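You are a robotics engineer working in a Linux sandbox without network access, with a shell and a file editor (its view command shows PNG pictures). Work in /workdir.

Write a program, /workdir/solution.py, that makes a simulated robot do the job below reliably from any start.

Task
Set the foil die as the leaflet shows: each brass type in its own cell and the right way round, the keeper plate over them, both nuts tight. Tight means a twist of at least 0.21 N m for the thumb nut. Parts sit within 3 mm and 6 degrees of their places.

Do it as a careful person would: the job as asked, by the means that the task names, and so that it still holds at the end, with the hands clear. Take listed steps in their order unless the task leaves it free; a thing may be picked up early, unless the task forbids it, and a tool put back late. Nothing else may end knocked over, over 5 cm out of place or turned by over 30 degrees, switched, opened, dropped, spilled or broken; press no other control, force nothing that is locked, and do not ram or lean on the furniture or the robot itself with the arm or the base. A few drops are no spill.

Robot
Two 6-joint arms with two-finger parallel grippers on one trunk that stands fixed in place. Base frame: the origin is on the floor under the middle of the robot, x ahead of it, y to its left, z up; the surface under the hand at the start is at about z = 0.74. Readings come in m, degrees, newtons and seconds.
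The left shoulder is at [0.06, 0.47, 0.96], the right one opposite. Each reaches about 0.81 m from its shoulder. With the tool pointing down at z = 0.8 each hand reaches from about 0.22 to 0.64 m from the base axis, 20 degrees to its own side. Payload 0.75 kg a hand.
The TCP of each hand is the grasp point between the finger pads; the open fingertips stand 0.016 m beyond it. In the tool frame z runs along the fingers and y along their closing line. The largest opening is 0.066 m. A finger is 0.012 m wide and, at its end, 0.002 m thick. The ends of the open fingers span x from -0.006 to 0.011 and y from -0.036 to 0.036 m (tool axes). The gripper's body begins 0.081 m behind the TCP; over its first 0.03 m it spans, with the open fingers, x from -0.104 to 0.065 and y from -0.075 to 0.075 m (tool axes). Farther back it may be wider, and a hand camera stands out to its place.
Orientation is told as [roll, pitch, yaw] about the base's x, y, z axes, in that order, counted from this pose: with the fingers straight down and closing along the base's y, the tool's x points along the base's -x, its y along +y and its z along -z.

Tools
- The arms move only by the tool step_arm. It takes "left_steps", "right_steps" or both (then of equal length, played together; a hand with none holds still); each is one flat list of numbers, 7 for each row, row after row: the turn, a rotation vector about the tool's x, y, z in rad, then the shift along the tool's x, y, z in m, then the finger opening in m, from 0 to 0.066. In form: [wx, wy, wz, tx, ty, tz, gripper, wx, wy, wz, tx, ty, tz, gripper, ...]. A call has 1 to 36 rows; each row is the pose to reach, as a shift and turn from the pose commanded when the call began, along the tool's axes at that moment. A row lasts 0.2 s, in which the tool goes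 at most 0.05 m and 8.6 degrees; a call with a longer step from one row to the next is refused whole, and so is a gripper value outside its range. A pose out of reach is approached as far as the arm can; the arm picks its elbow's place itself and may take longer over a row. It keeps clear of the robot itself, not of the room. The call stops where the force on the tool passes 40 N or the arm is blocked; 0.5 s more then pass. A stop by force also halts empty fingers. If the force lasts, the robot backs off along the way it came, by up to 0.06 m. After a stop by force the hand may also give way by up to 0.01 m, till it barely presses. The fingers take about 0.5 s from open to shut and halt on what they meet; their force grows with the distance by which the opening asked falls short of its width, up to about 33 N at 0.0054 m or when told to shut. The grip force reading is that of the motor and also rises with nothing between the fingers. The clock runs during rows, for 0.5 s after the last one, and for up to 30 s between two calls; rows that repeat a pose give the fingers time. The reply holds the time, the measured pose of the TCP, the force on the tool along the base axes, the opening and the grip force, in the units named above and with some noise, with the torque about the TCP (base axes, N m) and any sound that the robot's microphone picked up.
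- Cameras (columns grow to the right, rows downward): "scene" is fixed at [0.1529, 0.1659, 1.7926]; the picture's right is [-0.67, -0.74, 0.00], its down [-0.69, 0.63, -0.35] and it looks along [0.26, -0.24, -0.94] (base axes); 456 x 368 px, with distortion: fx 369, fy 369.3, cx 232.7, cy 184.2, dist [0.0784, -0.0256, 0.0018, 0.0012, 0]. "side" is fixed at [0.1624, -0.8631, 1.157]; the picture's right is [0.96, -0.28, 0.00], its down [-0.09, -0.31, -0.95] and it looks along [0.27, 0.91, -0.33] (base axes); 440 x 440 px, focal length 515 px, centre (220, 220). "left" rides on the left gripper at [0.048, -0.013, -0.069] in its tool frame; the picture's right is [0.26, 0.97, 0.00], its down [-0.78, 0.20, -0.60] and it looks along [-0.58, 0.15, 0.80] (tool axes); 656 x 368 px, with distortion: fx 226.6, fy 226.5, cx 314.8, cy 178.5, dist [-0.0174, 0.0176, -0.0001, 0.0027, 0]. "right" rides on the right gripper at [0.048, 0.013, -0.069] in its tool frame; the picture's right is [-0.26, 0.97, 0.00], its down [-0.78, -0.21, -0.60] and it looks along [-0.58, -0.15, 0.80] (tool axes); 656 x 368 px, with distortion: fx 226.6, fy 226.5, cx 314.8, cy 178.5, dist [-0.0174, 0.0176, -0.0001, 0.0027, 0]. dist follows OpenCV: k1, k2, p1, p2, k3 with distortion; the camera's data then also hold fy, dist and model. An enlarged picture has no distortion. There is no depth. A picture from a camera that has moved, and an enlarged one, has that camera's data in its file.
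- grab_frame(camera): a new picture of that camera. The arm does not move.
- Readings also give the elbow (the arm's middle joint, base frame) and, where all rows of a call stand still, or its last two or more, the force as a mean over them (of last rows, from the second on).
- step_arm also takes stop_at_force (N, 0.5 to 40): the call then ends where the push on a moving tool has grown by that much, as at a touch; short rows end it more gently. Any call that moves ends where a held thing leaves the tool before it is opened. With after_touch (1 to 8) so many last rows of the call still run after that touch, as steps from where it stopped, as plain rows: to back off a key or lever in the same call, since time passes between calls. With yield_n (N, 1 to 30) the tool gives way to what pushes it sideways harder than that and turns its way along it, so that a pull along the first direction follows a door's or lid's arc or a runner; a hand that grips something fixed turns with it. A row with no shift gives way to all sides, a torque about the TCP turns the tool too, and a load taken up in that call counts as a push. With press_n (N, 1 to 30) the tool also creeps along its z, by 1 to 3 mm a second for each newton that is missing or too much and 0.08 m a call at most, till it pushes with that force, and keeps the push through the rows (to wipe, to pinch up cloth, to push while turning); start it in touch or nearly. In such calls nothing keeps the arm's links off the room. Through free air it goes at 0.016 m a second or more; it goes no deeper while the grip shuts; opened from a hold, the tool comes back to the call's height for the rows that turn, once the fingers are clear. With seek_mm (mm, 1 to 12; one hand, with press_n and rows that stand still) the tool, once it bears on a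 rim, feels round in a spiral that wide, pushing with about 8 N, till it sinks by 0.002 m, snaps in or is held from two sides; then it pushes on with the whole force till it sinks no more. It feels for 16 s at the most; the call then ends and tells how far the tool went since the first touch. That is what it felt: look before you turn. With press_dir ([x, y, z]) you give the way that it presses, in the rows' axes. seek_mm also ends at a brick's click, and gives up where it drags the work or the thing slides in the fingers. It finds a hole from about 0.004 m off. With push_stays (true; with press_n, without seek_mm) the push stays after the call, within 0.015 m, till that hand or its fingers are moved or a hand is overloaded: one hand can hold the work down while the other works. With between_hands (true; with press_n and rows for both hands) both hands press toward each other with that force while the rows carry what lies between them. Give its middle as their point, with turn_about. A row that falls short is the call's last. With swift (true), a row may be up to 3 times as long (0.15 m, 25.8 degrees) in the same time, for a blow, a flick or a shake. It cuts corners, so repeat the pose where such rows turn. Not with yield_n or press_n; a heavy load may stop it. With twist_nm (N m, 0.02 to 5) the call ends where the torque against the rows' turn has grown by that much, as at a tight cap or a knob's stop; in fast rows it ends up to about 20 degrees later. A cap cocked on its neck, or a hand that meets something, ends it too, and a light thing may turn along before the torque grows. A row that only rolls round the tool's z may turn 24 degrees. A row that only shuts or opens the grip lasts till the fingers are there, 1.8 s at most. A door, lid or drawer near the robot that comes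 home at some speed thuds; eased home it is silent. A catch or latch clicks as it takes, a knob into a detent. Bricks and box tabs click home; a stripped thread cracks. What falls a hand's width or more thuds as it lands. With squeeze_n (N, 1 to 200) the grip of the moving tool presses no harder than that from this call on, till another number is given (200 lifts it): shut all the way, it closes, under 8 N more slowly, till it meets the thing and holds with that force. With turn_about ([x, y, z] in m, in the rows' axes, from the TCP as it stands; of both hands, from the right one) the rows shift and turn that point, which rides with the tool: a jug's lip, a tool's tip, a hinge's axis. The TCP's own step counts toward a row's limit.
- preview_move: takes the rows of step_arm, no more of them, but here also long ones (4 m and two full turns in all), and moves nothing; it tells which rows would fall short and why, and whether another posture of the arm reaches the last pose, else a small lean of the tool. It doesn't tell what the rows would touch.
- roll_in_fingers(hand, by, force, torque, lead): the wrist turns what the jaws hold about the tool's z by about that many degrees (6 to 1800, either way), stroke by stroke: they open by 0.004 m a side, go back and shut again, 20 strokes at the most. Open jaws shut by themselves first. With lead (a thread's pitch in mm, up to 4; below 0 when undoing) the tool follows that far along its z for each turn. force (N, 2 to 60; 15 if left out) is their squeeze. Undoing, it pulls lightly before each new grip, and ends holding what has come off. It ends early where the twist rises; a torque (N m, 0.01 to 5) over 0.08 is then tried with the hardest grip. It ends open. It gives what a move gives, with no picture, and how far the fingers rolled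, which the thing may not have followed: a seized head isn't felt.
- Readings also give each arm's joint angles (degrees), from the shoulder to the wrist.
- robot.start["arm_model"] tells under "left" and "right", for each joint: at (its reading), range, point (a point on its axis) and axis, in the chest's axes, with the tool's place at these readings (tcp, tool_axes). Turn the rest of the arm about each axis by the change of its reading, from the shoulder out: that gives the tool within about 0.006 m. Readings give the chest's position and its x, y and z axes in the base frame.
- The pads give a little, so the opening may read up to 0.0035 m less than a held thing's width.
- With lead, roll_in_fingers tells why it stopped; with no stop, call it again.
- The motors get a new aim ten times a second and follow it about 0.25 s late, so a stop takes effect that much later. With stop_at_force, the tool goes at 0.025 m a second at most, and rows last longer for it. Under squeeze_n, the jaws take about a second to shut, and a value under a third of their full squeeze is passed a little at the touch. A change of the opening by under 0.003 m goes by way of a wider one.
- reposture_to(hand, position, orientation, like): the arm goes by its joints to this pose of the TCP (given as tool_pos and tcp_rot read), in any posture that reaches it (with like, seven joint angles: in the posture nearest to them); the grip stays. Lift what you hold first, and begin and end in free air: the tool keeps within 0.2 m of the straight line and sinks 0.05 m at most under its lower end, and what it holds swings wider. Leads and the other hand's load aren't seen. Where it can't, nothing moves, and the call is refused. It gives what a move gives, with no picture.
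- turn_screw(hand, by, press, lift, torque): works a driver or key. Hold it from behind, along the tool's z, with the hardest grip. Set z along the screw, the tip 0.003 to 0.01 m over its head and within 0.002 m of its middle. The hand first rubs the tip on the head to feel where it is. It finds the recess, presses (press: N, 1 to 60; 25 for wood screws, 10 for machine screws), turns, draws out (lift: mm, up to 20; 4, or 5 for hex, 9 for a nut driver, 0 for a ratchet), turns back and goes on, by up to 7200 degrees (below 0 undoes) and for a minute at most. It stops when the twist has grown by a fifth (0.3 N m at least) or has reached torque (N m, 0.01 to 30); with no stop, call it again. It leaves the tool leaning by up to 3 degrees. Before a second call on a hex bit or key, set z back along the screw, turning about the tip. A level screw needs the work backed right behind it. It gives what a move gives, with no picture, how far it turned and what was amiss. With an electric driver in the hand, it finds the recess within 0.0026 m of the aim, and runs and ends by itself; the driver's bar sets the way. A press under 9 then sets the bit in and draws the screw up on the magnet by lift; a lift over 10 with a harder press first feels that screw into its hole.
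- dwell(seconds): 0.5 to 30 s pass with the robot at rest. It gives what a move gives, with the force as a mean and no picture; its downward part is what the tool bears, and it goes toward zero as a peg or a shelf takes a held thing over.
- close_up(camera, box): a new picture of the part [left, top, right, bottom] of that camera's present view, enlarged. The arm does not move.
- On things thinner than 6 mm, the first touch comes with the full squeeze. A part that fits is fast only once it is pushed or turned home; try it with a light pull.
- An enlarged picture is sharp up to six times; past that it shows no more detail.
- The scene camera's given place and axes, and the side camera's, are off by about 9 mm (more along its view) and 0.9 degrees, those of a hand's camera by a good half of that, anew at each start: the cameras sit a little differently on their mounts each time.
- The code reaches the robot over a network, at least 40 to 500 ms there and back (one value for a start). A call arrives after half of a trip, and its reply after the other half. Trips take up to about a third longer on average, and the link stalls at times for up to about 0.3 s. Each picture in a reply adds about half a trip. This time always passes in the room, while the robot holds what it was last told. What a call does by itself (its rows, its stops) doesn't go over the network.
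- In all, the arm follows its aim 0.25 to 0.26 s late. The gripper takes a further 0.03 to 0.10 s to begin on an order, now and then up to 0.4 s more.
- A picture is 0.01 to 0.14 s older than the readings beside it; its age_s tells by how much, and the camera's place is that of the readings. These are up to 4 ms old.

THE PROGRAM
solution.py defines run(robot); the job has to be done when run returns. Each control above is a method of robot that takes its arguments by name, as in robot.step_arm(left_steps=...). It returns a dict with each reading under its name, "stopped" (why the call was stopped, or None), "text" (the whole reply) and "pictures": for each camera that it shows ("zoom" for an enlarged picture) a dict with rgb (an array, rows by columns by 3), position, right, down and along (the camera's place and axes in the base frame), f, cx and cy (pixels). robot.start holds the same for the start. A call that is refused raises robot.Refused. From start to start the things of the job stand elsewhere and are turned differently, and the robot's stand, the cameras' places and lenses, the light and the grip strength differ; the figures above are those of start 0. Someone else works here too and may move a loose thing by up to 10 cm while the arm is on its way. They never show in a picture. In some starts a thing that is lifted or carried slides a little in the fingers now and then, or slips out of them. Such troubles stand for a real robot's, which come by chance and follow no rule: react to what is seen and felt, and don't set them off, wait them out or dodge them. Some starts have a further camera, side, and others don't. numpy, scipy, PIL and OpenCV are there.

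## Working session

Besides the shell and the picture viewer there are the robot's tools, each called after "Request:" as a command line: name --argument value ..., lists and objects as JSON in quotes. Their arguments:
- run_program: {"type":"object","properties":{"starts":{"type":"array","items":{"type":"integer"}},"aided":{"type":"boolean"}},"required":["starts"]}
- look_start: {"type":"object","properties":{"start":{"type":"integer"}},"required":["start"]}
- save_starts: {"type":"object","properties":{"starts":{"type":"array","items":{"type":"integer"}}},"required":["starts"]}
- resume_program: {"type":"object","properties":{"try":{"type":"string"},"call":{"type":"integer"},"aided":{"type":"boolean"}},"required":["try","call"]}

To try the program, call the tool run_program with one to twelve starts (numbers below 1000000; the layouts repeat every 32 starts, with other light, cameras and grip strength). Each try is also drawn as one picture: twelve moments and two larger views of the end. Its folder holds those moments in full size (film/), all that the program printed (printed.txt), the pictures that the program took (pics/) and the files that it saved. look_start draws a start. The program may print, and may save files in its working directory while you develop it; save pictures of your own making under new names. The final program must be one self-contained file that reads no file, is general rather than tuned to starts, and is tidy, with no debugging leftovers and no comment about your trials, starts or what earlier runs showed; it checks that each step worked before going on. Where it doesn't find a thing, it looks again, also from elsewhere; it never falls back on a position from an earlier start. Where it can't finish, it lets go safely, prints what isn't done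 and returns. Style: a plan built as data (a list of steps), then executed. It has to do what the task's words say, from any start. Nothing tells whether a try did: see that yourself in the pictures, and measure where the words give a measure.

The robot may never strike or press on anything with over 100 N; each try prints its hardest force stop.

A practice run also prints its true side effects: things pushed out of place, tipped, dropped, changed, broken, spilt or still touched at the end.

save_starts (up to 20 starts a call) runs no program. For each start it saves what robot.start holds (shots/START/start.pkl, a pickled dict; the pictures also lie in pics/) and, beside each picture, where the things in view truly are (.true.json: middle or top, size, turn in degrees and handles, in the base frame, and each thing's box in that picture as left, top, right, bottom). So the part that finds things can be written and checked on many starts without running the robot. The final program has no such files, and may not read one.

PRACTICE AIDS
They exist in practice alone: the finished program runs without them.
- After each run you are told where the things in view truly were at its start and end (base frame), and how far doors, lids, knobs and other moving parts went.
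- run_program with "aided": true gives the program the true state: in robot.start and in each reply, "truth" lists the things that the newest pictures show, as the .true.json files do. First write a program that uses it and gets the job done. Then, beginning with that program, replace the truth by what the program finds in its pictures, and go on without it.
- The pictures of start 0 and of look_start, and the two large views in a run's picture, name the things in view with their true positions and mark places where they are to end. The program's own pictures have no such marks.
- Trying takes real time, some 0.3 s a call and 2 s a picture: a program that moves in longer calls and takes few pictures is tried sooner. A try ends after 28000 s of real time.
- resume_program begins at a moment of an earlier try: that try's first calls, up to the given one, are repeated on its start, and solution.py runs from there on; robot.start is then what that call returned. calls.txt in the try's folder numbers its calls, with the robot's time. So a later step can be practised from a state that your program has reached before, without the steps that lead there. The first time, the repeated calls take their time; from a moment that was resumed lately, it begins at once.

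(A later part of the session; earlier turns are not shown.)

```bash
cd /workdir && sed -n 960,1480p final_solution.py
```

```text
    """The grain and the part's colour in a picture; where known things of that colour lie, they say little."""
    taken = np.zeros_like(view.hidden)
    for points in known:
        view.hull(points, taken)
    free, shown = (cv2.erode(view.redraw(np.float32(mask == 0), plane, (half, half), MM / 2), np.ones((5, 5)))
                   for mask in (taken, view.hidden))
    rgb = [view.plan(channel, plane, (half, half), MM / 2) for channel in ("red", "green", "blue")]
    return halved(grain(np.log(np.dstack(rgb) + 10), 0.05) * ((0.4 + 0.6 * free) * shown)[..., None],
                  0.1 * np.minimum(part.colour(*rgb), 0.1 + 0.9 * free) * shown)


def match_part(views, part, place, attitudes, room, levels, known):
    """The score and pose of the best match among these attitudes, within `room` of a place and on these levels."""
    steps = np.linspace(-room, room, 2 * int(room / 0.0015) + 3)
    places = np.array(list(itertools.product(place[0] + steps, place[1] + steps, levels)))
    sights = []
    for view in views:
        plane = view.facing(place + MIDDLE)
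        points = carry(inv(plane), places + MIDDLE)
        at = np.round(points[:, :2] / (1 - points[:, 2:] / view.distance(plane)) / MM).astype(int)
        sights.append((view, plane, at + abs(at).max(), evidence(view, plane, part, (abs(at).max() + 26) * MM, known)))
    best = -np.inf, None
    for attitude in attitudes:
        scores = 0
        for view, plane, at, picture in sights:
            template = portrait(view, plane, part, frame(pos=place) @ attitude)
            match = cv2.dilate(cv2.matchTemplate(picture, template, cv2.TM_CCORR), np.ones((3, 3)))
            scores += (match[at[:, 1], at[:, 0]] - 0.15 * np.square(template[..., :2]).sum()) / len(views)
        if scores.max() > best[0]:
            best = scores.max(), frame(pos=places[scores.argmax()]) @ attitude
    return best


def search_part(views, part, place, room, known):
    """The score and pose of a small part that rests near a place, on the mat or on something."""
    levels = TABLE + np.arange(0, 0.04, 0.0035)
    for room, step in ((room, 15), (0.009, 10)):
        pose = match_part(views, part, place, part.attitudes(part.rests, step), room, levels, known)[1]
        place = part.footing(pose)
    level, askew = (match_part(views, part, place, part.attitudes_near(pose, tilts), 0.004, levels, known)
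                    for tilts in ((0,), (-30, -15, 0, 15, 30)))
    return askew if askew[0] > level[0] + 10 else level


# ---------------------------------------------------------------- calibration

def finger_model(opening):
    """The fingertips' outline as the hand's camera sees it, in the tool frame."""
    y = opening / 2
    one = np.vstack([edge((0.009, y + 0.0016, 0.016), (0.0132, y + 0.0098, -0.004), (0.3, 1, 0.3), 0.0015, 0.001),
                     edge((-0.001, y, 0.016), (-0.0073, y + 0.00174, -0.004), (-0.5, -1, 0), 0.0015, 0.001),
                     edge((-0.001, y, 0.016), (0.009, y, 0.016), (0, -1, 0.5), 0.0008, 0.001)])
    edges = np.vstack([one, one * np.tile((1, -1, 1), 3)])
    return lambda view, pose: [(edges, "blue", np.zeros_like(view.hidden))]


def calibrate_fingers(arm):
    """Finds where the fingertips truly are as seen from the hand's camera, against the mat."""
    view = arm.look(carry(arm.tool(), finger_points(OPEN)[:, :2].reshape(-1, 3)), 0.012)
    model = finger_model(arm.reading("opening"))
    steps = (-0.006, 0, 0.006)
    fits = [Fit([view], view.pose @ shift(x, y, z) @ inv(arm.told_mount), model, spread(10, 10, 0.5, 0.5),
                (24, 14, 8, 4, 2)) for x in steps for y in steps for z in steps]
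    best = max(fits, key=lambda fit: fit.count)
    if best.share < 0.6:
        raise Trouble(f"the {arm.side} fingertips are not seen")
    arm.tool_in_camera = inv(view.pose) @ best.pose


def fit_joints(arm, die, sightings):
    """Fits the arm's errors to sightings of the die; gives each sighting's misfit in standard deviations."""
    doubt = np.r_[spread(15, 8, 0.7, 1.5), np.array([2, 1.5, 1.5, 3, 3, 3]) * DEG, spread(6, 6, 0.6, 0.6)]

    def residual(errors):
        arm.set_errors(errors)
        misses = [scale @ to_twist(inv(die) @ arm.camera(q) @ seen) for q, seen, scale in sightings]
        return np.r_[np.ravel(misses), errors / doubt]

    errors = least_squares(residual, arm.errors, 5, soft=3)
    return norm(residual(errors)[:-18].reshape(-1, 6), axis=1)


def sighting(arm, view, fit):
    doubt = inv(fit.weight) + np.diag(spread(0.4, 0.4, 0.15, 0.12) ** 2)
    return arm.q, inv(view.pose) @ fit.pose, np.linalg.cholesky(inv(doubt)).T


# ---------------------------------------------------------------- the bench

HOVER = 0.05
TABLE_MIDDLE, TABLE_HALF = np.array([0.48, 0]), np.array([0.3, 0.62])
PLATFORM = ((-0.5, -1, 0), (0.18, 1, 0.837))
BOARD, BOARD_SLANT = ((0, -0.215, 0), (0.1, 0.215, 0.33)), 24 * DEG


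class Obstacles:
    """Boxes, each given with the pose of its body."""

    def __init__(self, bodies):
        boxes = [(pose, np.array(box)) for pose, boxes in bodies for box in boxes]
        self.inverses = inv(np.array([pose @ shift(*box.mean(0)) for pose, box in boxes]))
        self.halves = np.array([(box[1] - box[0]) / 2 for _, box in boxes])

    def gap(self, points):
        """The least distance of these points from any box."""
        local = points @ self.inverses[:, :3, :3].transpose(0, 2, 1) + self.inverses[:, None, :3, 3]
        beyond = abs(local) - self.halves[:, None]
        return (norm(np.maximum(beyond, 0), axis=2) + np.minimum(beyond.max(2), 0)).min()


class Bench:
    """What is known of the bench, and the looks and free moves that all steps share."""

    def __init__(self, robot):
        self.robot = robot
        self.arms = [Arm(robot, side) for side in SIGN]
        self.scene = camera_pose(robot.start["pictures"]["scene"])
        self.platform = np.eye(4)
        self.fixed = [(self.platform, [PLATFORM, ((-1, -1, 0), (2, 1, TABLE))])]
        self.die, self.board, self.spots = None, None, []
        self.types = [Type(glyph, TABLE_MIDDLE + cell) for glyph, cell in zip(SETTING, CELLS)]
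        self.nuts = [Nut("nut", TABLE_MIDDLE + stud) for stud in STUDS]
        self.keeper = Keeper("keeper", TABLE_MIDDLE)
        self.working, self.shunned = None, []
        self.load, self.grip, self.hold, self.origin = None, None, None, None

    def lying(self, but=None):
        """The parts whose places are known and that no hand holds."""
        return [part for part in self.types + self.nuts + [self.keeper]
                if part.pose is not None and part not in (but, self.load)]

    def obstacles(self, but=None):
        """All that stands in a hand's way but this part; the keeper's rack counts with the keeper."""
        fixed = [(pose, boxes) for pose, boxes in self.fixed if but is not self.keeper or boxes != [RACK]]
        return Obstacles(fixed + [(part.pose, part.boxes) for part in self.lying(but)])

    def off_platform(self, tool):
        """The robot keeps a hand so far from its own platform that the fingers could open fully."""
        return (carry(inv(self.platform) @ tool, hand_points(OPEN)) > PLATFORM[1]).any(1).all()

    def nearer_arm(self, point):
        return min(self.arms, key=lambda arm: norm(arm.shoulder - point))

    def park(self, arm):
        q = arm.joints(shift(0.3, 0.58 * SIGN[arm.side], 0.95) @ leaning(0, 10 * DEG))
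        if self.board is None:
            arm.reposture(q)
        else:
            self.travel(arm, q)
        self.working = None

    def clear_hands(self):
        if self.working:
            self.park(self.working)

    def travel(self, arm, q):
        """Swings an arm to joint angles by a way that clears everything; the other arm makes room first."""
        if q is None:
            raise Trouble(f"beyond the {arm.side} arm's reach")
        if self.working is not arm:
            self.clear_hands()
        self.working = arm
        points, obstacles = hand_points(max(arm.opening, 0.02)), self.obstacles()
        if self.load:
            points = np.vstack([points, carry(inv(self.hold), self.load.points)])
        need = min(0.025, *(obstacles.gap(carry(arm.tool(end), points)) - 0.002 for end in (arm.q, q)))
        for path in arm.ways(q):
            if all(obstacles.gap(carry(arm.tool(way), points)) > need for way in path):
                return arm.follow(path, hold=2)
        raise Trouble(f"no free way for the {arm.side} arm")

    def postures(self, arm, target, distances, room):
        """Joint angles for looking at a target from above that leave the open hand this much room."""
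        obstacles = self.obstacles()
        return np.array([q for q, slant in arm.viewpoints(target, distances)
                         if slant < 52 * DEG and obstacles.gap(carry(arm.tool(q), hand_points(OPEN))) > room])

    def views_round(self, points, margin, distances):
        """Pictures of these points from above and from two more sides, by the nearer hand."""
        target = np.reshape(points, (-1, 3)).mean(0)
        arm = self.nearer_arm(target)
        postures = self.postures(arm, target, distances, 0.04)
        if not len(postures):
            return []
        rays = np.array([arm.camera(q)[:3, 3] - target for q in postures])
        effort = 2 * norm(rays, axis=1) - 2 * arm.in_sight(points, postures)
        rays /= norm(rays, axis=1)[:, None]
        views, gain, arm.opening = [], 2 * rays[:, 2], OPEN
        for _ in range(3):
            k = np.argmax(gain - effort - 0.08 * norm(postures - arm.q, axis=1))
            gain = np.minimum(gain, norm(rays - rays[k], axis=1))
            self.travel(arm, postures[k])
            views.append(arm.look(points, margin))
        return views

    def overlook(self, points=None, margin=0.0):
        """A picture from the scene camera, enlarged round these points."""
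        box = View(self.robot.start["pictures"]["scene"], self.scene).box_round(points, margin)
        return View(self.robot.close_up(camera="scene", box=box)["pictures"]["zoom"], self.scene)

    def lookouts(self):
        """Ways to see the whole bench: the scene camera, and then each hand's camera from high above."""
        yield self.overlook
        for arm in self.arms:
            self.clear_hands()
            self.working = arm
            sign = SIGN[arm.side]
            arm.reposture(arm.joints(shift(0.4, 0.15 * sign, 1.05) @ leaning(0, 25 * DEG, 90 * DEG * sign)))
            yield arm.look

    def mask_types(self, view):
        """Marks the types that are set as hiding what lies behind them."""
        for part in self.types:
            if part.done:
                view.hide(carry(part.pose, part.points))
        return view

    def look_at(self, arm, part, margin):
        """A picture of a part from a hand's camera, with the parts before it marked as hiding."""
        view = arm.look(carry(part.pose, part.points), margin)
        for other in self.lying(part):
            if other is not self.keeper and view.distance(other.pose) < view.distance(part.pose):
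                view.hide(carry(other.pose, other.points))
        return view


class Finding(Bench):
    """Finding the things, and calibrating the arms on the die."""

    def find_die(self):
        """Parks the arms and finds the die from above; all places then count from this die."""
        for arm in self.arms:
            self.park(arm)
        top, cell = TABLE + DIE_HEIGHT, 0.004
        for look in self.lookouts():
            rough = match_turned(look(), "red", flat(*TABLE_MIDDLE, top), (0.25, 0.45), cell, die_template(cell),
                                 np.arange(-20, 21, 4) * DEG, border=50)[0][1]
            view = look(carry(rough, DIE_CORNERS), 0.03)
            fit = search_die(view, rough, 0.03, np.arange(-4, 5, 2) * DEG, (1,))
            if fit.share > 0.5:
                self.die = flat(*view.on_level(view.pixels(fit.pose[:3, 3]), top), yaw_of(fit.pose))
                if not self.working:
                    self.scene = frame(pos=(self.die - fit.pose)[:3, 3]) @ self.scene
                self.keeper.near = carry(self.die, (0.15, 0, 0))[:2]
                return
        raise Trouble("the die is not found")

    def find_keeper(self):
        self.clear_hands()
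        top = TABLE + RAIL_HEIGHT + KEEPER_THICKNESS
        for look, room in ((look, room) for look in self.lookouts() for room in (0.08, 0.16, 0.25)):
            guess = flat(*self.keeper.near, top)
            rough = search_keeper(look(guess[:3, 3], 0.1 + room), guess, room, np.arange(-40, 41, 4) * DEG).pose
            view = self.mask_types(look(carry(rough, self.keeper.points), 0.015))
            fit = search_keeper(view, rough, 0.012, (-0.03, 0, 0.03), spread(5, 5, 3, 3))
            if fit.share > 0.35 and fit.count > 70:
                self.keeper.pose = flat(*view.on_level(view.pixels(fit.pose[:3, 3]), top), yaw_of(fit.pose))
                return
        raise Trouble("the keeper is not found")

    def find_leaflet(self):
        """The leaflet's board leans back behind the keeper; its lower edge gives its place."""
        cell, yaws = 0.003, np.arange(-6, 7) * DEG
        template = drawing((0.018, 0.25), cell, 0, [(rectangle(0.05, 0, 0.05, BOARD[1][1]), 1)])
        guess = flat(*carry(self.die, (0.27, 0, 0))[:2], TABLE, yaw_of(self.die))
        for look in self.lookouts():
            score, foot = match_turned(look(), "red", guess, (0.1, 0.42), cell, template, yaws, border=50)[0]
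            if score > 0.8:
                self.board = foot @ turn(1, BOARD_SLANT)
                rack = flat(*self.keeper.pose[:2, 3], TABLE, yaw_of(self.keeper.pose))
                self.fixed += [(self.die, DIE_BOXES), (self.board, [BOARD]), (rack, [RACK])]
                return
        raise Trouble("the leaflet is not found")

    def calibrate(self, arm):
        """Views the empty die from very different postures, and fits an arm's errors to what is seen."""
        self.park(arm)
        calibrate_fingers(arm)
        postures = self.postures(arm, self.die[:3, 3], (0.2, 0.28), 0.06)
        chosen = [postures[np.argmin(norm(postures - arm.q, axis=1))]]
        while len(chosen) < 10:
            apart = norm((postures[:, None] - chosen) * (3, 2, 2, 1, 1, 0.4), axis=2).min(1)
            chosen.append(postures[np.argmax(apart)])
        sightings, misfits = [], np.zeros(0)
        while chosen:
            self.travel(arm, chosen.pop(int(np.argmin([abs(q - arm.q).sum() for q in chosen]))))
            view = arm.look(carry(self.die, DIE_CORNERS), 0.03 if len(sightings) < 3 else 0.008)
            fit = fit_die(view, [self.die])
            if len(sightings) < 3 or fit.share < 0.7:
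                guess = fit.pose if fit.share > 0.6 else self.die
                fit = search_die(view, guess, 0.07, np.arange(-12, 13, 3) * DEG, (0.92, 1, 1.08))
            if fit.share > 0.6 and fit.count > 100:
                sightings.append(sighting(arm, view, fit))
                misfits = fit_joints(arm, self.die, sightings)
        if (misfits < 4).sum() < 7:
            arm.set_errors(np.zeros(18))
            raise Trouble(f"the {arm.side} camera's views of the die do not agree")
        self.platform[:2, 3] = np.mean([each.errors[:2] for each in self.arms], 0)

    def bright_spots(self, view):
        """Places on the open mat where something small stands out, the clearest first."""
        cell = 0.002
        red = view.plan("red", flat(*TABLE_MIDDLE, TABLE + 0.02), TABLE_HALF, cell, border=100)
        red = np.log(cv2.GaussianBlur(red, (0, 0), 3) + 5)
        lift = red - cv2.morphologyEx(red, cv2.MORPH_OPEN, np.ones((25, 25)))
        rows, columns = np.nonzero((lift == cv2.dilate(lift, np.ones((13, 13)))) & (lift > 0.15))
        order = np.argsort(-lift[rows, columns])
        spots = np.column_stack([columns, rows])[order] * cell - TABLE_HALF + TABLE_MIDDLE
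        fixed = Obstacles(self.fixed[1:])
        view.hide(carry(self.board, box_corners(*BOARD)))
        return [spot for spot in spots if fixed.gap(np.array([[*spot, TABLE + 0.008]])) > 0.002
                and view.sees(view.pixels([*spot, TABLE + 0.02]))]

    def survey(self):
        """Finds from above the types and nuts that stand on the mat, and notes the spots that show something else."""
        self.clear_hands()
        spots, found, self.spots = self.bright_spots(self.overlook()), [], []
        while spots:
            view = self.overlook(np.array([*spots[0], TABLE]), 0.02)
            rim = 0.03 * view.f / view.distance(self.die)
            shown = [True] + [view.sees(view.pixels([*spot, TABLE + 0.02]), rim=rim) for spot in spots[1:]]
            for spot in itertools.compress(spots, shown):
                score, name, fit = read_type(view, flat(*spot, TABLE), 0.014)
                if score < 0.8 or fit.share < 0.15:
                    name, (score, fit) = "nut", self.nuts[0].read(view, flat(*spot, TABLE), 0.014)
                if score < 0.8:
                    self.spots.append(spot)
                elif all(norm(fit.pose[:3, 3] - pose[:3, 3]) > 0.012 for _, pose in found):
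                    found.append((name, fit.pose))
            spots = [spot for spot, seen in zip(spots, shown) if not seen]
        loose = [part for part in self.types + self.nuts if not part.done]
        for part in loose:
            part.lose()
        pairs = [(part, pose) for part in loose for name, pose in found if name == part.name]
        for part, pose in sorted(pairs, key=lambda pair: norm(pair[0].near - pair[1][:2, 3])):
            if part.pose is None and not any(other.pose is pose for other in loose):
                part.pose = pose

    def lookalikes(self, part):
        """The corners of the known things that have this part's colour."""
        known = [carry(other.pose, other.points) for other in self.lying(part)
                 if other is not self.keeper and (part in self.nuts or other in self.types)]
        if part in self.nuts:
            known += [carry(self.board, box_corners(*BOARD))] + [carry(self.die, DIE_CORNERS)] * (not self.keeper.done)
        return known

    def search_at(self, part, place, room):
        """The score and pose of what looks most like this part near a place, as a hand sees it from three sides."""
        views = self.views_round(place + MIDDLE, 0.04, (0.17, 0.22, 0.3))
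        if not views:
            return 0, None
        score, pose = search_part(views, part, place, room, self.lookalikes(part))
        if score > FAINT and part in self.types and tilt_of(pose) < DEG:
            likeness, glyph, fit = read_type(views[0], pose, 0.005)
            if likeness > part.sure and glyph == part.name:
                return max(score, CLEAR + 1), fit.pose
            if likeness > part.sure:
                for other in [other for other in self.types if other.name == glyph and other.pose is None][:1]:
                    other.pose = fit.pose
                return 0, None
        return score, pose

    def inspect(self, part):
        """Sees how a small part rests, about where it is thought to be."""
        score, pose = self.search_at(part, part.footing(part.pose), 0.02)
        if score < FAINT:
            part.lose()
            raise Trouble(f"the {part.name} is not where it was")
        part.pose = pose

    def hunt(self, part):
        """Searches with the hands for a small part: at unexplained spots, and all round where it last was."""
        steps = np.arange(-4, 5) * 0.06
        grid = [place for place in part.near + list(itertools.product(steps, steps))
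                if (abs(place - TABLE_MIDDLE) < TABLE_HALF).all()]
        places = sorted([(norm(place - part.near) - bonus, *place) for group, bonus in ((self.spots, 0.15), (grid, 0))
                         for place in group])
        best = 0, None
        for k, (_, x, y) in enumerate(places[:45]):
            best = max(best, self.search_at(part, np.array([x, y, TABLE + 0.01]), 0.033), key=lambda find: find[0])
            if best[0] > max(FAINT, CLEAR - 4 * k):
                part.pose = best[1]
                return
        raise Trouble(f"the {part.name} is not found")


# ---------------------------------------------------------------- gripping and passing on

FINGER_ROOM = 0.014


class Handling(Finding):
    def failures(self, tool):
        """How often something went wrong with a hand about here."""
        return sum(norm(other[:3, :3] - tool[:3, :3]) < 0.12 and norm(other[:2, 3] - tool[:2, 3]) < 0.015
                   for other in self.shunned)

    def grip_cost(self, arm, grip, pose, obstacles):
        """How awkward it is for an arm to hold a part at this pose; infinite where it cannot."""
        tool = pose @ grip.hold
        lean = np.arctan2(-tool[2, 0], -tool[2, 2]) / DEG
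        if abs(tool[2, 1]) > 0.25 or not -48 < lean < 53:
            return np.inf
        q = arm.joints(tool)
        if q is None or arm.joints(shift(z=HOVER) @ tool) is None or not self.off_platform(tool):
            return np.inf
        hand = carry(tool, hand_points(grip.width + FINGER_ROOM))
        gap = min(obstacles.gap(hand), obstacles.gap(hand + 0.015 * UP))
        if gap < 0.002:
            return np.inf
        posture = 0.002 * max(0, 40 - q[2] / DEG) ** 2 + 0.1 * q[3] ** 2 + 0.02 * q[5] ** 2
        slant = 0.25 * ((lean - 10) / 40) ** 2 + 0.1 * (lean < -1) + 2 * abs(tool[2, 1])
        return posture + slant + 0.15 * (grip.width < 0.02) + 50 * max(0, 0.008 - gap) + self.failures(tool)

    def easiest(self, arm, grip, part, pose, obstacles):
        """The least cost of a grip among the poses that are the same to this part, and that pose."""
        return min(((self.grip_cost(arm, grip, pose @ spin, obstacles), pose @ spin) for spin in part.spins),
                   key=lambda option: option[0])

    def free_spots(self, part):
        """Open places on the mat for putting a part down: one that both arms reach, and one near each."""
        obstacles = Obstacles(self.fixed[1:] + [(other.pose, other.boxes) for other in self.lying(part)])
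        grid = np.array([(x, y, TABLE) for x in np.arange(0.26, 0.47, 0.02) for y in np.arange(-0.4, 0.41, 0.02)])
        crowding = np.array([6 * max(0, 0.06 - obstacles.gap(point[None] + 0.005 * UP)) for point in grid])
        return [grid[np.argmin(norm(grid[:, :2] - wish, axis=1) + crowding)]
                for wish in ((0.3, 0), (0.33, 0.18), (0.33, -0.18))]

    def route(self, part, final_cost=None):
        """The first move of the cheapest way to a part's place: arm, grip, and where to put it down (None: there).

        Without a final cost, the part is only to stand upright on a free spot.
        """
        options = list(itertools.product(self.arms, part.grips))
        obstacles = self.obstacles(part)

        def costs(pose):
            return np.array([self.easiest(*option, part, pose, obstacles)[0] for option in options])

        first = costs(part.pose)
        last = np.array([final_cost(*option) if final_cost else np.inf for option in options])
        if (first + last).min() < 1.5:
            return *options[np.argmin(first + last)], None
        tilts = [np.eye(4)] + ([] if part.upright() else [frame(part.pose[:3, :3]), *part.releases])
        attitudes = part.attitudes(tilts, 360 if len(tilts) == 1 and part in self.nuts else 20)
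        stops = [frame(pos=spot) @ attitude for spot in self.free_spots(part) for attitude in attitudes]
        at_stops = np.array([costs(stop) for stop in stops])
        onward = (1.5 + (at_stops + last).min(1) if final_cost else
                  np.array([tilt_of(stop) if tilt_of(stop) < 25 * DEG else np.inf for stop in stops]))
        for _ in range(3):
            onward = np.minimum(onward, 1.5 + (at_stops + (at_stops + onward[:, None]).min(0)).min(1))
        total = np.vstack([first + at_stops + onward[:, None], first + last])
        if np.isinf(total.min()):
            raise Trouble(f"no hand can bring the {part.name} to its place")
        stop, option = np.unravel_index(total.argmin(), total.shape)
        if stop == len(stops):
            return *options[option], None
        return *options[option], self.easiest(*options[option], part, stops[stop], obstacles)[1]

    def refind(self, arm, part):
        """Measures a part's pose from the hand above it: by its top if that shows well, else by its shape."""
        for room in (0.012, 0.04) if part.upright() or part is self.keeper else ():
            view = self.look_at(arm, part, room)
            score, fit = part.read(view, part.pose, room)
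            if score > part.sure:
                part.pose = fit.pose
                return
        for room in (0.006, 0.02) if part.bodies else ():
            view, place = self.look_at(arm, part, 2 * room), part.footing(part.pose)
            score, pose = match_part([view], part, place, part.attitudes_near(part.pose), room, place[2:],
                                     self.lookalikes(part))
            if score > (CLEAR if part.stands() else FAINT / 2):
                part.pose = pose
                return
        part.lose()
        raise Trouble(f"the {part.name} is not where it was")

    def check_grip(self, arm, part, grip):
        if abs(arm.reading("opening") - (grip.width - 0.0015)) > 0.003:
            raise Trouble(f"the {part.name} is not in the {arm.side} hand")

    def grasp(self, arm, part, grip):
        """Shuts the fingers on a part; False if from close by it turns out to need another grip."""
        _, part.pose = self.easiest(arm, grip, part, part.pose, self.obstacles(part))
        arm.opening = grip.width + FINGER_ROOM
        self.travel(arm, arm.joints(shift(z=HOVER) @ part.pose @ grip.hold))
        planned = part.pose
        self.refind(arm, part)
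        if not alike(planned, part.pose, np.inf, 30 * DEG):
            return False
        pose = part.pose @ grip.hold
        if np.isinf(self.grip_cost(arm, grip, part.pose, self.obstacles(part))):
            self.shunned.append(pose)
            return False
        arm.glide(shift(z=0.025) @ pose, pose, step=0.006)
        arm.settle(pose, 0.0015, 2)
        if norm((arm.tool() @ TIP - pose @ TIP)[:3, 3]) > 0.006:
            raise Trouble(f"the fingers do not get round the {part.name}")
        arm.set_opening(0)
        self.check_grip(arm, part, grip)
        self.load, self.grip, self.hold, self.origin = part, grip, inv(part.pose) @ arm.tool(), part.pose
        return True

    def load_pose(self, arm):
        return arm.tool() @ inv(self.hold)

    def lift(self, arm):
        arm.weight = self.load.weight
        arm.glide(shift(z=HOVER) @ arm.tool(), step=0.005 if arm.weight else 0.008, hold=2)
        self.check_grip(arm, self.load, self.grip)

    def measure_hold(self, arm):
        """Measures how a part that was picked up standing sits in the fingers; it may have slid there."""
        part = self.load
        self.check_grip(arm, part, self.grip)
        part.pose = self.load_pose(arm)
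        view = self.look_at(arm, part, 0.004)
        fits = {z: part.read(view, part.pose @ shift(z=z * MM), 0.005, held=True)[1] for z in (0, 3, -3, -6, -9)}
        fit = fits[max(fits, key=lambda z: fits[z].count * (1 - 0.06 * abs(z)))]
        if fit.share > 0.33:
            self.hold = inv(fit.pose) @ arm.tool()
```

```bash
cd /workdir && sed -n 1480,1800p final_solution.py
```

```text
    def let_go(self, arm):
        """Opens the fingers and draws the hand up."""
        self.load.pose = self.load_pose(arm)
        arm.set_opening(max(self.grip.width, arm.reading("opening")) + 0.008)
        self.load, arm.weight = None, 0
        arm.glide(shift(z=0.015) @ arm.tool(), shift(z=0.04) @ arm.tool(), step=0.007, hold=2)

    def put_down(self, arm, pose, measure):
        part = self.load
        self.travel(arm, arm.joints(shift(z=HOVER) @ pose @ self.hold, 0))
        if measure:
            self.measure_hold(arm)
        arm.glide(shift(z=0.006) @ pose @ self.hold, step=0.008, hold=0)
        arm.glide(shift(z=-0.002 if measure else -0.004) @ pose @ self.hold, step=0.003, free=False)
        self.let_go(arm)
        part.pose = frame(pose[:3, :3], (*part.pose[:2, 3], pose[2, 3]))

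    def best_grip_cost(self, part, pose):
        obstacles = self.obstacles(part)
        return min(self.easiest(arm, grip, part, pose, obstacles)[0] for arm in self.arms for grip in part.grips)

    def strokes(self, part):
        """The free slides of a part, first those after which it is easiest to grip."""
        obstacles, points, strokes = self.obstacles(part), carry(part.pose, part.points) + 0.003 * UP, []
        for heading, length in itertools.product(np.arange(0, 360, 15) * DEG, (0.03, 0.06)):
            stroke = length * turn(2, heading)[:3, 0]
            gaps = [obstacles.gap(points + stage) for stage in np.linspace(0, stroke, 7)]
            if min(gaps) > min(gaps[0], 0.001) - 0.001:
                goal = frame(pos=stroke) @ part.pose
                strokes.append((min(3, self.best_grip_cost(part, goal)) + 5 * length + abs(goal[0, 3] - 0.35), stroke))
        return [stroke for _, stroke in sorted(strokes, key=lambda option: option[0])]

    def pushers(self, part, stroke):
        """Ways to push a part with the shut fingertips: each with its cost, arm, first tool pose and travel."""
        obstacles, itself = self.obstacles(part), Obstacles([(part.pose, part.boxes)])
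        foot, way = part.footing(part.pose), stroke / norm(stroke)
        rear = foot + 0.006 * UP + ((carry(part.pose, part.points) - foot) @ way).min() * way
        slants = [(0, 0), *itertools.product(range(0, 360, 45), (18, 34))]
        for (heading, lean), roll, back in itertools.product(slants, range(0, 360, 30), (0.005, 0.009, 0.014, 0.02)):
            tool = frame(pos=rear - back * way) @ leaning(heading * DEG, lean * DEG, roll * DEG) @ inv(TIP)
            hand = carry(tool, hand_points(0))
            stages = [HOVER * UP, 0.015 * UP, *np.linspace(0, stroke + back * way, 5)]
            gap = min(itself.gap(hand), *(obstacles.gap(hand + stage) for stage in stages))
            if gap < 0.0005 or not all(self.off_platform(frame(pos=stage) @ tool) for stage in stages):
                continue
            cost = 10 * back + lean / 100 + self.failures(tool) - 1000 * min(gap, 0.003)
            for arm in self.arms:
                if all(arm.joints(frame(pos=stage) @ tool) is not None for stage in stages):
                    yield cost + arm.stretch(tool), arm, tool, stages[-1]

    def nudge(self, part):
        """Pushes a part out into the open."""
        for stroke in self.strokes(part):
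            options = list(self.pushers(part, stroke))
            if options:
                break
        else:
            raise Trouble(f"the fingers find no room by the {part.name}")
        _, arm, tool, push = min(options, key=lambda option: option[0])
        arm.opening = 0
        self.travel(arm, arm.joints(shift(z=HOVER) @ tool))
        arm.glide(shift(z=0.02) @ tool, tool)
        if not alike(arm.tool() @ TIP, tool @ TIP, 0.008, np.pi):
            raise Trouble(f"the fingers do not get down beside the {part.name}")
        arm.glide(frame(pos=push) @ tool, step=0.003, free=False)
        arm.glide(frame(pos=0.9 * push) @ tool, frame(pos=0.9 * push + HOVER * UP) @ tool, step=0.006, hold=2)
        part.pose = frame(pos=0.9 * stroke) @ part.pose
        self.inspect(part)

    def make_room(self, part):
        """Frees a part that no grip reaches: takes away a loose neighbour, or else pushes the part itself."""
        def distance(other):
            return norm((other.pose - part.pose)[:2, 3])

        for other in sorted(self.lying(part), key=distance):
            if (other is not self.keeper and not other.done and distance(other) < 0.06
                    and np.isfinite(self.best_grip_cost(other, other.pose))):
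                return self.bring(other)
        self.nudge(part)

    def bring(self, part, final_cost=None):
        """Stands a part up and passes it on until a hand holds it with a grip that serves, and gives that arm.

        Without a final cost, the part is left standing on a free spot.
        """
        if part.pose is None:
            self.hunt(part)
        elif part in self.nuts:
            self.inspect(part)
        for _ in range(10):
            if np.isinf(self.best_grip_cost(part, part.pose)):
                self.make_room(part)
                continue
            stood = part.stands()
            arm, grip, stop = self.route(part, final_cost if stood else None)
            if not self.grasp(arm, part, grip):
                continue
            self.lift(arm)
            if stop is None:
                return arm
            self.put_down(arm, stop, measure=stood)
            if not stood:
                self.inspect(part)
            if not final_cost and part.stands():
                return None
        raise Trouble(f"the {part.name} does not come to its place")


# ---------------------------------------------------------------- setting the types

class Typesetting(Handling):
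    def seat(self, cell):
        return self.die @ shift(*CELLS[cell], -CELL_DEPTH)

    def entry(self, arm, aside, height, slant):
        """A type's pose over its seat, slanting so that its corner toward the robot and the arm's side is lowest."""
        sign = SIGN[arm.side]
        return (shift(-aside, sign * aside, CELL_DEPTH + height) @ turn(0, -sign * slant * 7 * DEG)
                @ turn(1, -slant * 4 * DEG))

    def setting_cost(self, cell, obstacles, arm, grip):
        """Types go in held by their ends, with the hand's camera on the arm's own side."""
        sign, side = SIGN[arm.side], grip.hold[1, 0]
        if not 0 <= grip.lean < 36 * DEG or (abs(side) if SETTING[cell] in EITHER_WAY_ROUND else side * sign) < 0.5:
            return np.inf
        neighbour = carry(self.seat(cell), (0, sign * CELL_PITCH, 0))
        crowded = any(part.done and norm(part.pose[:3, 3] - neighbour) < 0.005 for part in self.types)
        pose = self.seat(cell) @ shift(z=0.003) @ turn(2, np.pi * (side * sign < 0))
        return self.grip_cost(arm, grip, pose, obstacles) + crowded * (max(0, grip.lean / DEG - 12) / 8) ** 2

    def measure_die(self, arm):
        """The die's pose as this arm sees it from where it is now."""
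        view = arm.look(carry(self.die, DIE_CORNERS), 0)
        for part in self.lying(self.keeper) + [self.load]:
            view.hide(carry(part.pose, part.points))
        fit = Fit([view], self.die, die_model, spread(1, 1, 0.25, 0.25), (6, 4, 3, 2))
        return fit.pose if fit.share > 0.4 else self.die

    def insert(self, arm, cell, aside):
        """Dips the type's lowest corner into the cell, slides it to the walls, and rights it as it sinks.

        Gives the seat as this arm sees it, or None if the type stays on the rim.
        """
        self.travel(arm, arm.joints(self.seat(cell) @ self.entry(arm, 0, 0.034, 1) @ self.hold, 0))
        self.measure_hold(arm)
        seat = self.measure_die(arm) @ inv(self.die) @ self.seat(cell)

        def tool(aside, height, slant):
            return seat @ self.entry(arm, aside * MM, height * MM, slant) @ self.hold

        def height():
            return (inv(seat) @ self.load_pose(arm))[2, 3]

        arm.glide(tool(aside, 22, 1), tool(aside, 5, 1), step=0.005, hold=3)
        if height() > CELL_DEPTH + 0.013:
            raise Trouble(f"something is in the way of the {self.load.name}")
        arm.settle(tool(aside, 5, 1), 0.0013)
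        arm.glide(tool(aside, -1.5, 1), step=0.002, free=False)
        arm.glide(tool(1.6, -4, 1), step=0.001, free=False)
        arm.glide(tool(0.6, -7, 0.4), tool(0, -9, 0), step=0.002, free=False)
        if height() < 0.004:
            return seat
        arm.glide(tool(0, 30, 0), step=0.005)
        return None

    def set_type(self, cell):
        part = self.types[cell]
        if part.done:
            return
        arm = self.bring(part, functools.partial(self.setting_cost, cell, Obstacles(self.fixed)))
        if self.hold[1, 0] * SIGN[arm.side] < 0:
            self.hold = turn(2, np.pi) @ self.hold
        for aside in (-1.2, -2, -0.6, -2.6):
            seat = self.insert(arm, cell, aside)
            if seat is not None:
                break
        else:
            raise Trouble(f"the {part.name} does not go into its cell")
        self.let_go(arm)
        part.pose = seat
        view = self.look_at(arm, part, 0.006)
        score, _, fit = read_type(view, seat, 0.005, (part.name,), (0,), spread(2, 3, 3, 2))
        if score < 0.85 or not alike(seat, fit.pose, 0.003, 4 * DEG):
            raise Trouble(f"the {part.name} does not sit in its cell")
        part.pose, part.done = self.seat(cell), True

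    def misread(self):
        """The types whose glyphs do not show at their places, as the die is read from three sides."""
        cell, faces = 0.0003, [self.seat(cell) @ shift(z=FACE) for cell in range(len(CELLS))]
        corners, votes = box_corners((-0.01, -0.008, 0), (0.01, 0.008, 0)), np.zeros(len(faces))
        for view in self.views_round([face[:3, 3] for face in faces], 0.02, (0.2, 0.26)):
            scores, poses = zip(*(
                match_turned(view, "red", face, (0.016, 0.013), cell, glyph_template(glyph, cell), (-0.03, 0, 0.03))[0]
                for glyph, face in zip(SETTING, faces)))
            offsets = np.subtract(poses, faces)[:, :2, 3]
            shown = np.array([view.sees(view.pixels(carry(face, corners))).all() for face in faces])
            good = (np.array(scores) > 0.7) & (norm(offsets - np.median(offsets, 0), axis=1) < 0.0022)
            votes += shown * np.where(good, 1, -1)
        return list(itertools.compress(self.types, votes < 0))

    def check_types(self, mend):
        """Reads the whole die. While it can be mended, the types found amiss are set anew at the next attempt."""
        for cell in range(len(CELLS)):
            self.set_type(cell)
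        amiss = self.misread()
        for part in amiss if mend else ():
            part.lose()
        if amiss:
            raise Trouble("out of place: " + ", ".join(part.name for part in amiss))


# ---------------------------------------------------------------- the keeper

# Where to aim, in mm, try after try, when something is to go over a stud.
SEARCH = [(0, 0), (-2, 0), (0, 2), (0, -2), (2, 0), (-2.5, 2.5), (-2.5, -2.5), (2.5, 2.5), (2.5, -2.5), (-4, 0)]
# How far from the shoulder the wrist may be for gripping the keeper, and for lifting it.
GRIP_REACH, LIFT_REACH = 0.58, 0.567


class Covering(Typesetting):
    def keeper_seat(self):
        return self.die @ shift(z=KEEPER_THICKNESS)

    def inspect_keeper(self):
        """Measures from three sides how the keeper lies."""
        keeper = self.keeper
        if keeper.pose is None:
            self.find_keeper()
        views = self.views_round(carry(keeper.pose, keeper.points), 0.015, (0.2, 0.26, 0.32))
        if views:
            pose, shares = fit_keeper([self.mask_types(view) for view in views], keeper.pose)
            if np.mean(shares) > 0.3:
                keeper.pose = pose
                return
        keeper.lose()
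        raise Trouble("the keeper is not where it was")

    def pull(self, arm, grip, pose, reach, least=0.0):
        """The shortest slide of the keeper, back and toward the arm, that brings the wrist within this reach."""
        pulls = [(-back, aside * SIGN[arm.side], 0)
                 for back in np.arange(0, 0.05, 0.002) for aside in np.arange(0, 0.13, 0.002)]

        def awkward(pull):
            slid = frame(pos=self.die[:3, :3] @ pull) @ pose
            gap = carry(inv(self.die) @ slid, self.keeper.points)[:, 0].min() - DIE_HALF[0]
            return (8 * max(0, arm.stretch(slid @ grip.hold) - reach) + 20 * max(0, 0.007 - gap)
                    + norm(pull) + 8 * max(0, least - norm(pull)))

        return self.die[:3, :3] @ min(pulls, key=awkward)

    def clear_keeper_way(self, arm):
        """Moves aside the nuts that the keeper could meet as it slides toward this arm."""
        keeper = self.keeper
        pull = self.pull(arm, keeper.grips[-2], keeper.pose, LIFT_REACH - 0.015)
        way = Obstacles([(frame(pos=pull * part) @ keeper.pose, keeper.boxes) for part in (0, 0.5, 1)])
        for nut in self.nuts:
            if norm(pull) and nut.pose is not None and way.gap(carry(nut.pose, nut.points)) < 0.012:
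                self.bring(nut)

    def draw_keeper(self, arm, depth):
        """Hooks the shut fingers into the short window and slides the keeper toward the arm, clear of the die."""
        keeper, sign = self.keeper, SIGN[arm.side]

        def tool(x, y, z):
            tip = carry(keeper.pose, (x, y * sign, z))
            return frame(pos=tip) @ leaning(arm.heading(tip), lean) @ inv(TIP)

        for lean in np.arange(0, 46, 3) * DEG:
            if all(arm.joints(tool(-0.026, 0, z), 1.6) is not None for z in (-depth, 0.05)):
                break
        arm.opening = 0.04
        self.travel(arm, arm.joints(tool(-0.026, 0.02, 0.05), 0))
        self.refind(arm, keeper)
        pull = self.pull(arm, keeper.grips[-2], keeper.pose, GRIP_REACH, least=0.012) @ keeper.pose[:3, :3]
        back, aside = np.clip((-pull[0], sign * pull[1]), 0, 0.045)
        y = min(0.042, 0.043 * aside / max(back, 0.001))
        arm.opening = 0
        arm.glide(tool(-0.027, 0.8 * y, 0.02), tool(-0.027, 0.8 * y, -depth))
        arm.glide(tool(-0.034, y, -depth - 0.001), tool(-0.035 - back, y + aside, -depth - 0.002),
                  step=0.003, free=False)
        arm.glide(*(tool(-0.03 - back, 0.9 * y + aside, z) for z in (0, 0.05)), step=0.006, hold=2)
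        keeper.pose = keeper.pose @ shift(-back, sign * aside)
        self.inspect_keeper()

    def keeper_cost(self, arm, grip):
        obstacles, poses = self.obstacles(self.keeper), (self.keeper.pose, shift(z=0.01) @ self.keeper_seat())
        return sum(self.grip_cost(arm, grip, pose, obstacles)
                   + weight * max(0, arm.stretch(pose @ grip.hold) - LIFT_REACH + 0.007)
                   for pose, weight in zip(poses, (20, 60)))

    def grasp_keeper(self):
        """Grips the keeper by the ends of its handle, after drawing it into reach if need be; gives the arm."""
        options = list(itertools.product(self.arms, self.keeper.grips))
        for depth in (0.006, 0.006, 0.006, 0.003, 0.007, 0.003):
            arm, grip = min(options, key=lambda option: self.keeper_cost(*option))
            if np.isinf(self.keeper_cost(arm, grip)):
                arm, grip = self.nearer_arm(self.keeper.pose[:3, 3]), None
            self.clear_keeper_way(arm)
            if grip is None:
                self.draw_keeper(arm, depth)
            elif self.grasp(arm, self.keeper, grip):
                return arm
        raise Trouble("the keeper does not come into reach")

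    def lift_keeper(self, arm):
        """A stretched arm cannot bear the keeper, so it slides it nearer on its rack until a trial lift works."""
        arm.weight = self.keeper.weight
        for reach in (LIFT_REACH, LIFT_REACH - 0.015, LIFT_REACH - 0.03):
            if arm.stretch(self.origin @ self.hold) > reach:
                squared = turn(2, yaw_of(self.die) - yaw_of(self.origin)) @ self.origin
                squared[:3, 3] = self.origin[:3, 3]
                self.origin = frame(pos=self.pull(arm, self.grip, squared, reach)) @ squared
                arm.glide(self.origin @ self.hold, step=0.003, free=False)
            low = arm.tool()[2, 3]
            arm.glide(shift(z=0.015) @ self.origin @ self.hold, step=0.004, free=False)
            if arm.tool()[2, 3] - low > 0.006:
                return self.lift(arm)
            arm.glide(self.origin @ self.hold, step=0.004, free=False)
        raise Trouble("the keeper does not rise")
```

```bash
cd /workdir && sed -n 1800,2070p final_solution.py
```

```text
    def slip_over_studs(self, arm, aim):
        """Feels one hole onto its stud, swings the other over the second stud, and lowers; False if it hangs."""
        sign = SIGN[arm.side]
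        stud = self.keeper_seat() @ shift(0, sign * STUDS[0][1], STUD_HEIGHT)
        start = stud @ shift((aim[0] - 0.6) * MM, sign * (aim[1] + 0.4) * MM)

        def tool(z, slant=0.0, swing=0.0, x=0.0, y=0.0):
            return (start @ flat(x * MM, y * MM, z * MM, sign * swing * DEG) @ turn(0, -sign * slant * DEG)
                    @ shift(y=-sign * STUDS[0][1]) @ self.hold)

        def sunk():
            """How far each hole lies below the studs' tops."""
            holes = carry(inv(stud) @ self.load_pose(arm), [(0, sign * y, 0) for _, y in STUDS])
            return -holes[:, 2]

        arm.glide(tool(4, 2.5))
        arm.settle(tool(4, 2.5), 0.001, 2)
        circle = [tool(-4.5, 2.5, x=2.5 * np.cos(a), y=2.5 * np.sin(a)) for a in np.arange(9) * np.pi / 4]
        arm.glide(tool(-4.5, 2.5), *circle, tool(-5.5, 2.5), step=0.003, free=False)
        if sunk()[0] > 0.002:
            start = stud
            for swing in (1, -1.4):
                arm.glide(tool(-5, 1, -1.2 * swing), tool(-6, 0, -1.2 * swing), tool(-7, 0, 2 * swing),
                          tool(-8, 0, -3 * swing), tool(-9), step=0.0012, free=False)
                arm.glide(tool(-12), step=0.002, free=False)
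                if sunk().min() > 0.007:
                    return True
                arm.glide(tool(-4, 2.5), step=0.002, free=False)
        arm.glide(tool(14), step=0.003, free=False)
        return False

    def put_keeper_on(self, arm):
        seat = self.keeper_seat()
        arm.glide(shift(z=STUD_HEIGHT + 0.02) @ seat @ self.hold, step=0.012)
        for aim in SEARCH:
            self.measure_hold(arm)
            if self.slip_over_studs(arm, aim):
                break
        else:
            raise Trouble("the keeper does not go over the studs")
        obstacles, hand = self.obstacles(), carry(seat @ self.hold, hand_points(self.grip.width + 0.008))
        drop = next((z for z in np.arange(1, 8) * MM if obstacles.gap(hand + z * UP) > 0.002), 0.008)
        arm.glide(shift(z=drop) @ seat @ self.hold, step=0.002, free=False)
        self.let_go(arm)
        self.keeper.pose = seat

    def lay_keeper(self):
        for _ in range(4):
            self.inspect_keeper()
            if alike(self.keeper.pose, self.keeper_seat(), 0.003, 1.5 * DEG):
                self.keeper.pose, self.keeper.done = self.keeper_seat(), True
                return
            arm = self.grasp_keeper()
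            self.lift_keeper(arm)
            self.put_keeper_on(arm)
        raise Trouble("the keeper does not lie flat on the die")


# ---------------------------------------------------------------- the nuts

LEAD_IN, SEATED = 0.0074, 0.0055
# Twists in N m as the wrist reads them, its friction included.
RESISTING, HARD, FULL = 0.14, 0.24, 0.4


def is_tight(twists):
    """Whether the wrist has felt the full twist, or a weaker grip has slipped again and again at a hard one."""
    return max(twists) >= FULL or sum(twist >= HARD for twist in twists) >= 5


class Fastening(Covering):
    def stud_top(self, stud):
        return self.die @ shift(*STUDS[stud], STUD_HEIGHT)

    def on_stud(self, stud, obstacles, arm, grip):
        """The cost of holding a nut on its stud with this grip, and the nut's best pose there."""
        return self.easiest(arm, grip, self.nuts[stud], self.stud_top(stud) @ shift(z=-LEAD_IN), obstacles)

    def slip_on_stud(self, arm, stud):
        top, yaw = self.stud_top(stud), yaw_of(inv(self.die) @ self.on_stud(stud, self.obstacles(), arm, self.grip)[1])

        def tool(x, y, z):
            return top @ flat(x * MM, y * MM, z * MM, yaw) @ self.hold

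        self.travel(arm, arm.joints(tool(0, 0, 25), 0))
        for x, y in SEARCH:
            self.measure_hold(arm)
            arm.glide(tool(x, y, 3))
            arm.settle(tool(x, y, 3), 0.0008, 2)
            circle = [tool(x + 1.5 * np.cos(a), y + 1.5 * np.sin(a), -3) for a in np.arange(7) * np.pi / 3]
            arm.glide(tool(x, y, -2), *circle, tool(x, y, -7), step=0.002, free=False)
            if (inv(top) @ self.load_pose(arm))[2, 3] < -0.0035:
                return self.let_go(arm)
            arm.glide(tool(x, y, 15), free=False)
        raise Trouble("the nut does not go on its stud")

    def start_nut(self, stud):
        """Puts a nut on its stud, unless it is there."""
        nut, top = self.nuts[stud], self.stud_top(stud)
        if nut.pose is None:
            self.hunt(nut)
        if tilt_of(nut.pose) > 10 * DEG or norm((nut.pose - top)[:2, 3]) > 0.004:
            obstacles = self.obstacles(nut)
            arm = self.bring(nut, lambda *option: self.on_stud(stud, obstacles, *option)[0])
            self.slip_on_stud(arm, stud)
            nut.pose = top @ shift(z=-LEAD_IN)
            self.measure_nut(arm, stud)
        nut.pose, nut.done = top @ shift(z=(nut.pose - top)[2, 3]), True

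    def measure_nut(self, arm, stud):
        """Measures how high a nut's sole stands over the keeper: by its size, and by where it shows along the stud."""
        nut, seat = self.nuts[stud], self.keeper_seat() @ shift(*STUDS[stud])
        view = self.look_at(arm, nut, 0.008)
        score, fit = read_nut(view, nut.pose, 0.006, spread(0.6, 3, 0.6, 0.1))
        miss, ray = (fit.pose - seat)[:3, 3], view.facing(carry(fit.pose, (0, 0, NUT_HEIGHT)))[:3, 2]
        if score < nut.sure or norm(miss[:2]) > 0.005:
            nut.lose()
            raise Trouble("the nut is not seen on its stud")
        height = miss[2] - ray[2] * (ray[:2] @ miss[:2]) / (ray[:2] @ ray[:2] + 0.1)
        nut.pose = seat @ shift(z=height)
        return height

    def plan_stroke(self, stud):
        """The arm and its holds on a nut, first to last, that make the longest stroke.

        An arm that cannot stand over the stud slants, always so that its wrist keeps its distance from the shoulder.
        """
        seat = self.keeper_seat() @ shift(*STUDS[stud])
        obstacles, hand, options = self.obstacles(self.nuts[stud]), hand_points(0.04), []
        for arm, slant in itertools.product(self.arms, range(0, 28, 3)):
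            stroke, last = [], None
            for yaw in np.arange(357, -360, -6) * DEG:
                lean = np.arctan(np.tan(slant * DEG) / np.cos(yaw))
                hold = (shift(z=0.0135) @ leaning(arm.heading(seat[:3, 3]) - yaw_of(seat) + yaw, lean)
                        @ shift(z=0.0065) @ inv(TIP))
                q = arm.joints(seat @ hold, 1.3)
                if abs(lean) > 30 * DEG or obstacles.gap(carry(seat @ hold, hand)) < 0.002:
                    q = None
                if q is None or last is None or abs(q - last).max() > 20 * DEG:
                    stroke = []
                stroke, last = stroke + [hold], q
                options.append((len(stroke) - slant / 5, arm, stroke))
        _, arm, stroke = max(options, key=lambda option: option[0])
        if len(stroke) < 7:
            raise Trouble("no hand can turn the nut")
        return arm, [shift(z=-PITCH * k / 60) @ hold for k, hold in enumerate(stroke)]

    def turn_nut(self, arm, poses, twists):
        """Carries the gripped nut through these poses, one at a time once it resists, and notes the twists felt.

        Gives how many poses were reached.
        """
        done = 0
        while done < len(poses) and abs(arm.reading("opening") - 2 * NUT_RADIUS) < 0.005 and not is_tight(twists):
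            step = poses[done:done + (1 if not done or max(twists[-5:]) > RESISTING else 3)]
            arm.glide(*step, step=0.015, hold=2, free=False)
            twists.append(-np.dot(arm.reading("torque"), arm.tool()[:3, 2]))
            done += len(step)
        return done

    def tighten(self, stud):
        """Runs a nut down stroke by stroke, and turns it until the wrist feels it tight."""
        self.start_nut(stud)
        nut, above, twists = self.nuts[stud], shift(z=0.035), [0]
        arm, stroke = self.plan_stroke(stud)
        arm.opening = 0.039
        self.travel(arm, arm.joints(above @ nut.pose @ stroke[0], 0))
        self.measure_nut(arm, stud)
        for _ in range(10 * 60 // (len(stroke) - 1)):
            poses = [nut.pose @ hold for hold in stroke]
            arm.glide(poses[0])
            arm.settle(poses[0], 0.002, 2)
            arm.set_opening(0)
            done = self.turn_nut(arm, poses[1:], twists)
            arm.set_opening(0.039)
            arm.glide(above @ poses[done], step=0.008, hold=0)
            arm.glide(*(above @ pose for pose in poses[done::-1]), step=0.015)
            if self.measure_nut(arm, stud) > SEATED:
                twists = [0]
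            elif is_tight(twists):
                return
        raise Trouble("the nut is not tight")


# ---------------------------------------------------------------- the plan

Step = collections.namedtuple("Step", "title action arguments", defaults=[()])
CELL_GROUPS = ([4, 5, 6, 7], [0, 1, 2, 3], [8, 9, 10, 11, 12])
ATTEMPTS = 7


class Job(Fastening):
    def free_hand(self):
        """Puts back what the working hand still holds, opens it and draws it up."""
        arm, part = self.working, self.load
        if arm is None:
            return
        self.shunned.append(arm.tool())
        clear = shift(z=np.clip(TABLE + 0.09 - (arm.tool() @ TIP)[2, 3], 0, HOVER))
        if part and arm.reading("opening") > 0.008:
            if not alike(self.load_pose(arm), self.origin, 0.006, 5 * DEG):
                arm.glide(clear @ arm.tool(), step=0.005, hold=2)
                self.put_down(arm, self.origin, measure=False)
            else:
                self.let_go(arm)
        else:
            if part:
                part.pose = self.load_pose(arm)
                part.lose()
            self.load, arm.weight = None, 0
            if arm.reading("opening") > 0.008 and not arm.opening:
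                arm.set_opening(min(arm.reading("opening") + 0.01, OPEN))
            arm.glide(clear @ arm.tool(), step=0.006, hold=2)
        arm.take_stock()

    def recover(self):
        self.free_hand()
        if self.board is not None:
            self.survey()

    def withdraw(self):
        for _ in range(3):
                self.free_hand()
                return self.clear_hands()

    def preparation(self):
        return [Step("find the die", self.find_die), Step("find the keeper", self.find_keeper),
                Step("find the leaflet", self.find_leaflet), Step("find the types and nuts", self.survey),
                *(Step(f"calibrate the {arm.side} arm", self.calibrate, (arm,)) for arm in self.arms)]

    def work(self):
        """Within each group the cells nearest the robot's middle come first, so that each arm works toward itself."""
        cells = [cell for group in CELL_GROUPS for cell in sorted(group, key=lambda cell: abs(self.seat(cell)[1, 3]))]
        return [*(Step(f"set the {SETTING[cell]} in cell {cell + 1}", self.set_type, (cell,)) for cell in cells),
                Step("check the types", self.check_types, (True,)),
                Step("lay the keeper", self.lay_keeper),
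                Step("start the left nut", self.start_nut, (0,)),
                Step("start the right nut", self.start_nut, (1,)),
                Step("tighten the left nut", self.tighten, (0,)),
                Step("tighten the right nut", self.tighten, (1,)),
                Step("check the types under the keeper", self.check_types, (False,)),
                Step("clear the hands", self.clear_hands)]

    def execute(self, plan):
        """Runs the steps in order, recovering and trying again after trouble; gives the steps that are not done."""
        for number, step in enumerate(plan):
            for attempt in range(ATTEMPTS):
                try:
                    if attempt:
                        self.recover()
                    step.action(*step.arguments)
                    break
                except Exception as trouble:
                    print(f"{step.title}: {trouble}")
            else:
                self.withdraw()
                return plan[number:]
        return []


def run(robot):
    job = Job(robot)
    left = job.execute(job.preparation())
    if left:
        print(f"Nothing is set: could not {left[0].title}.")
        return
    left = job.execute(job.work())
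    print("Not done: " + "; ".join(step.title for step in left) if left else "The die is set.")
```

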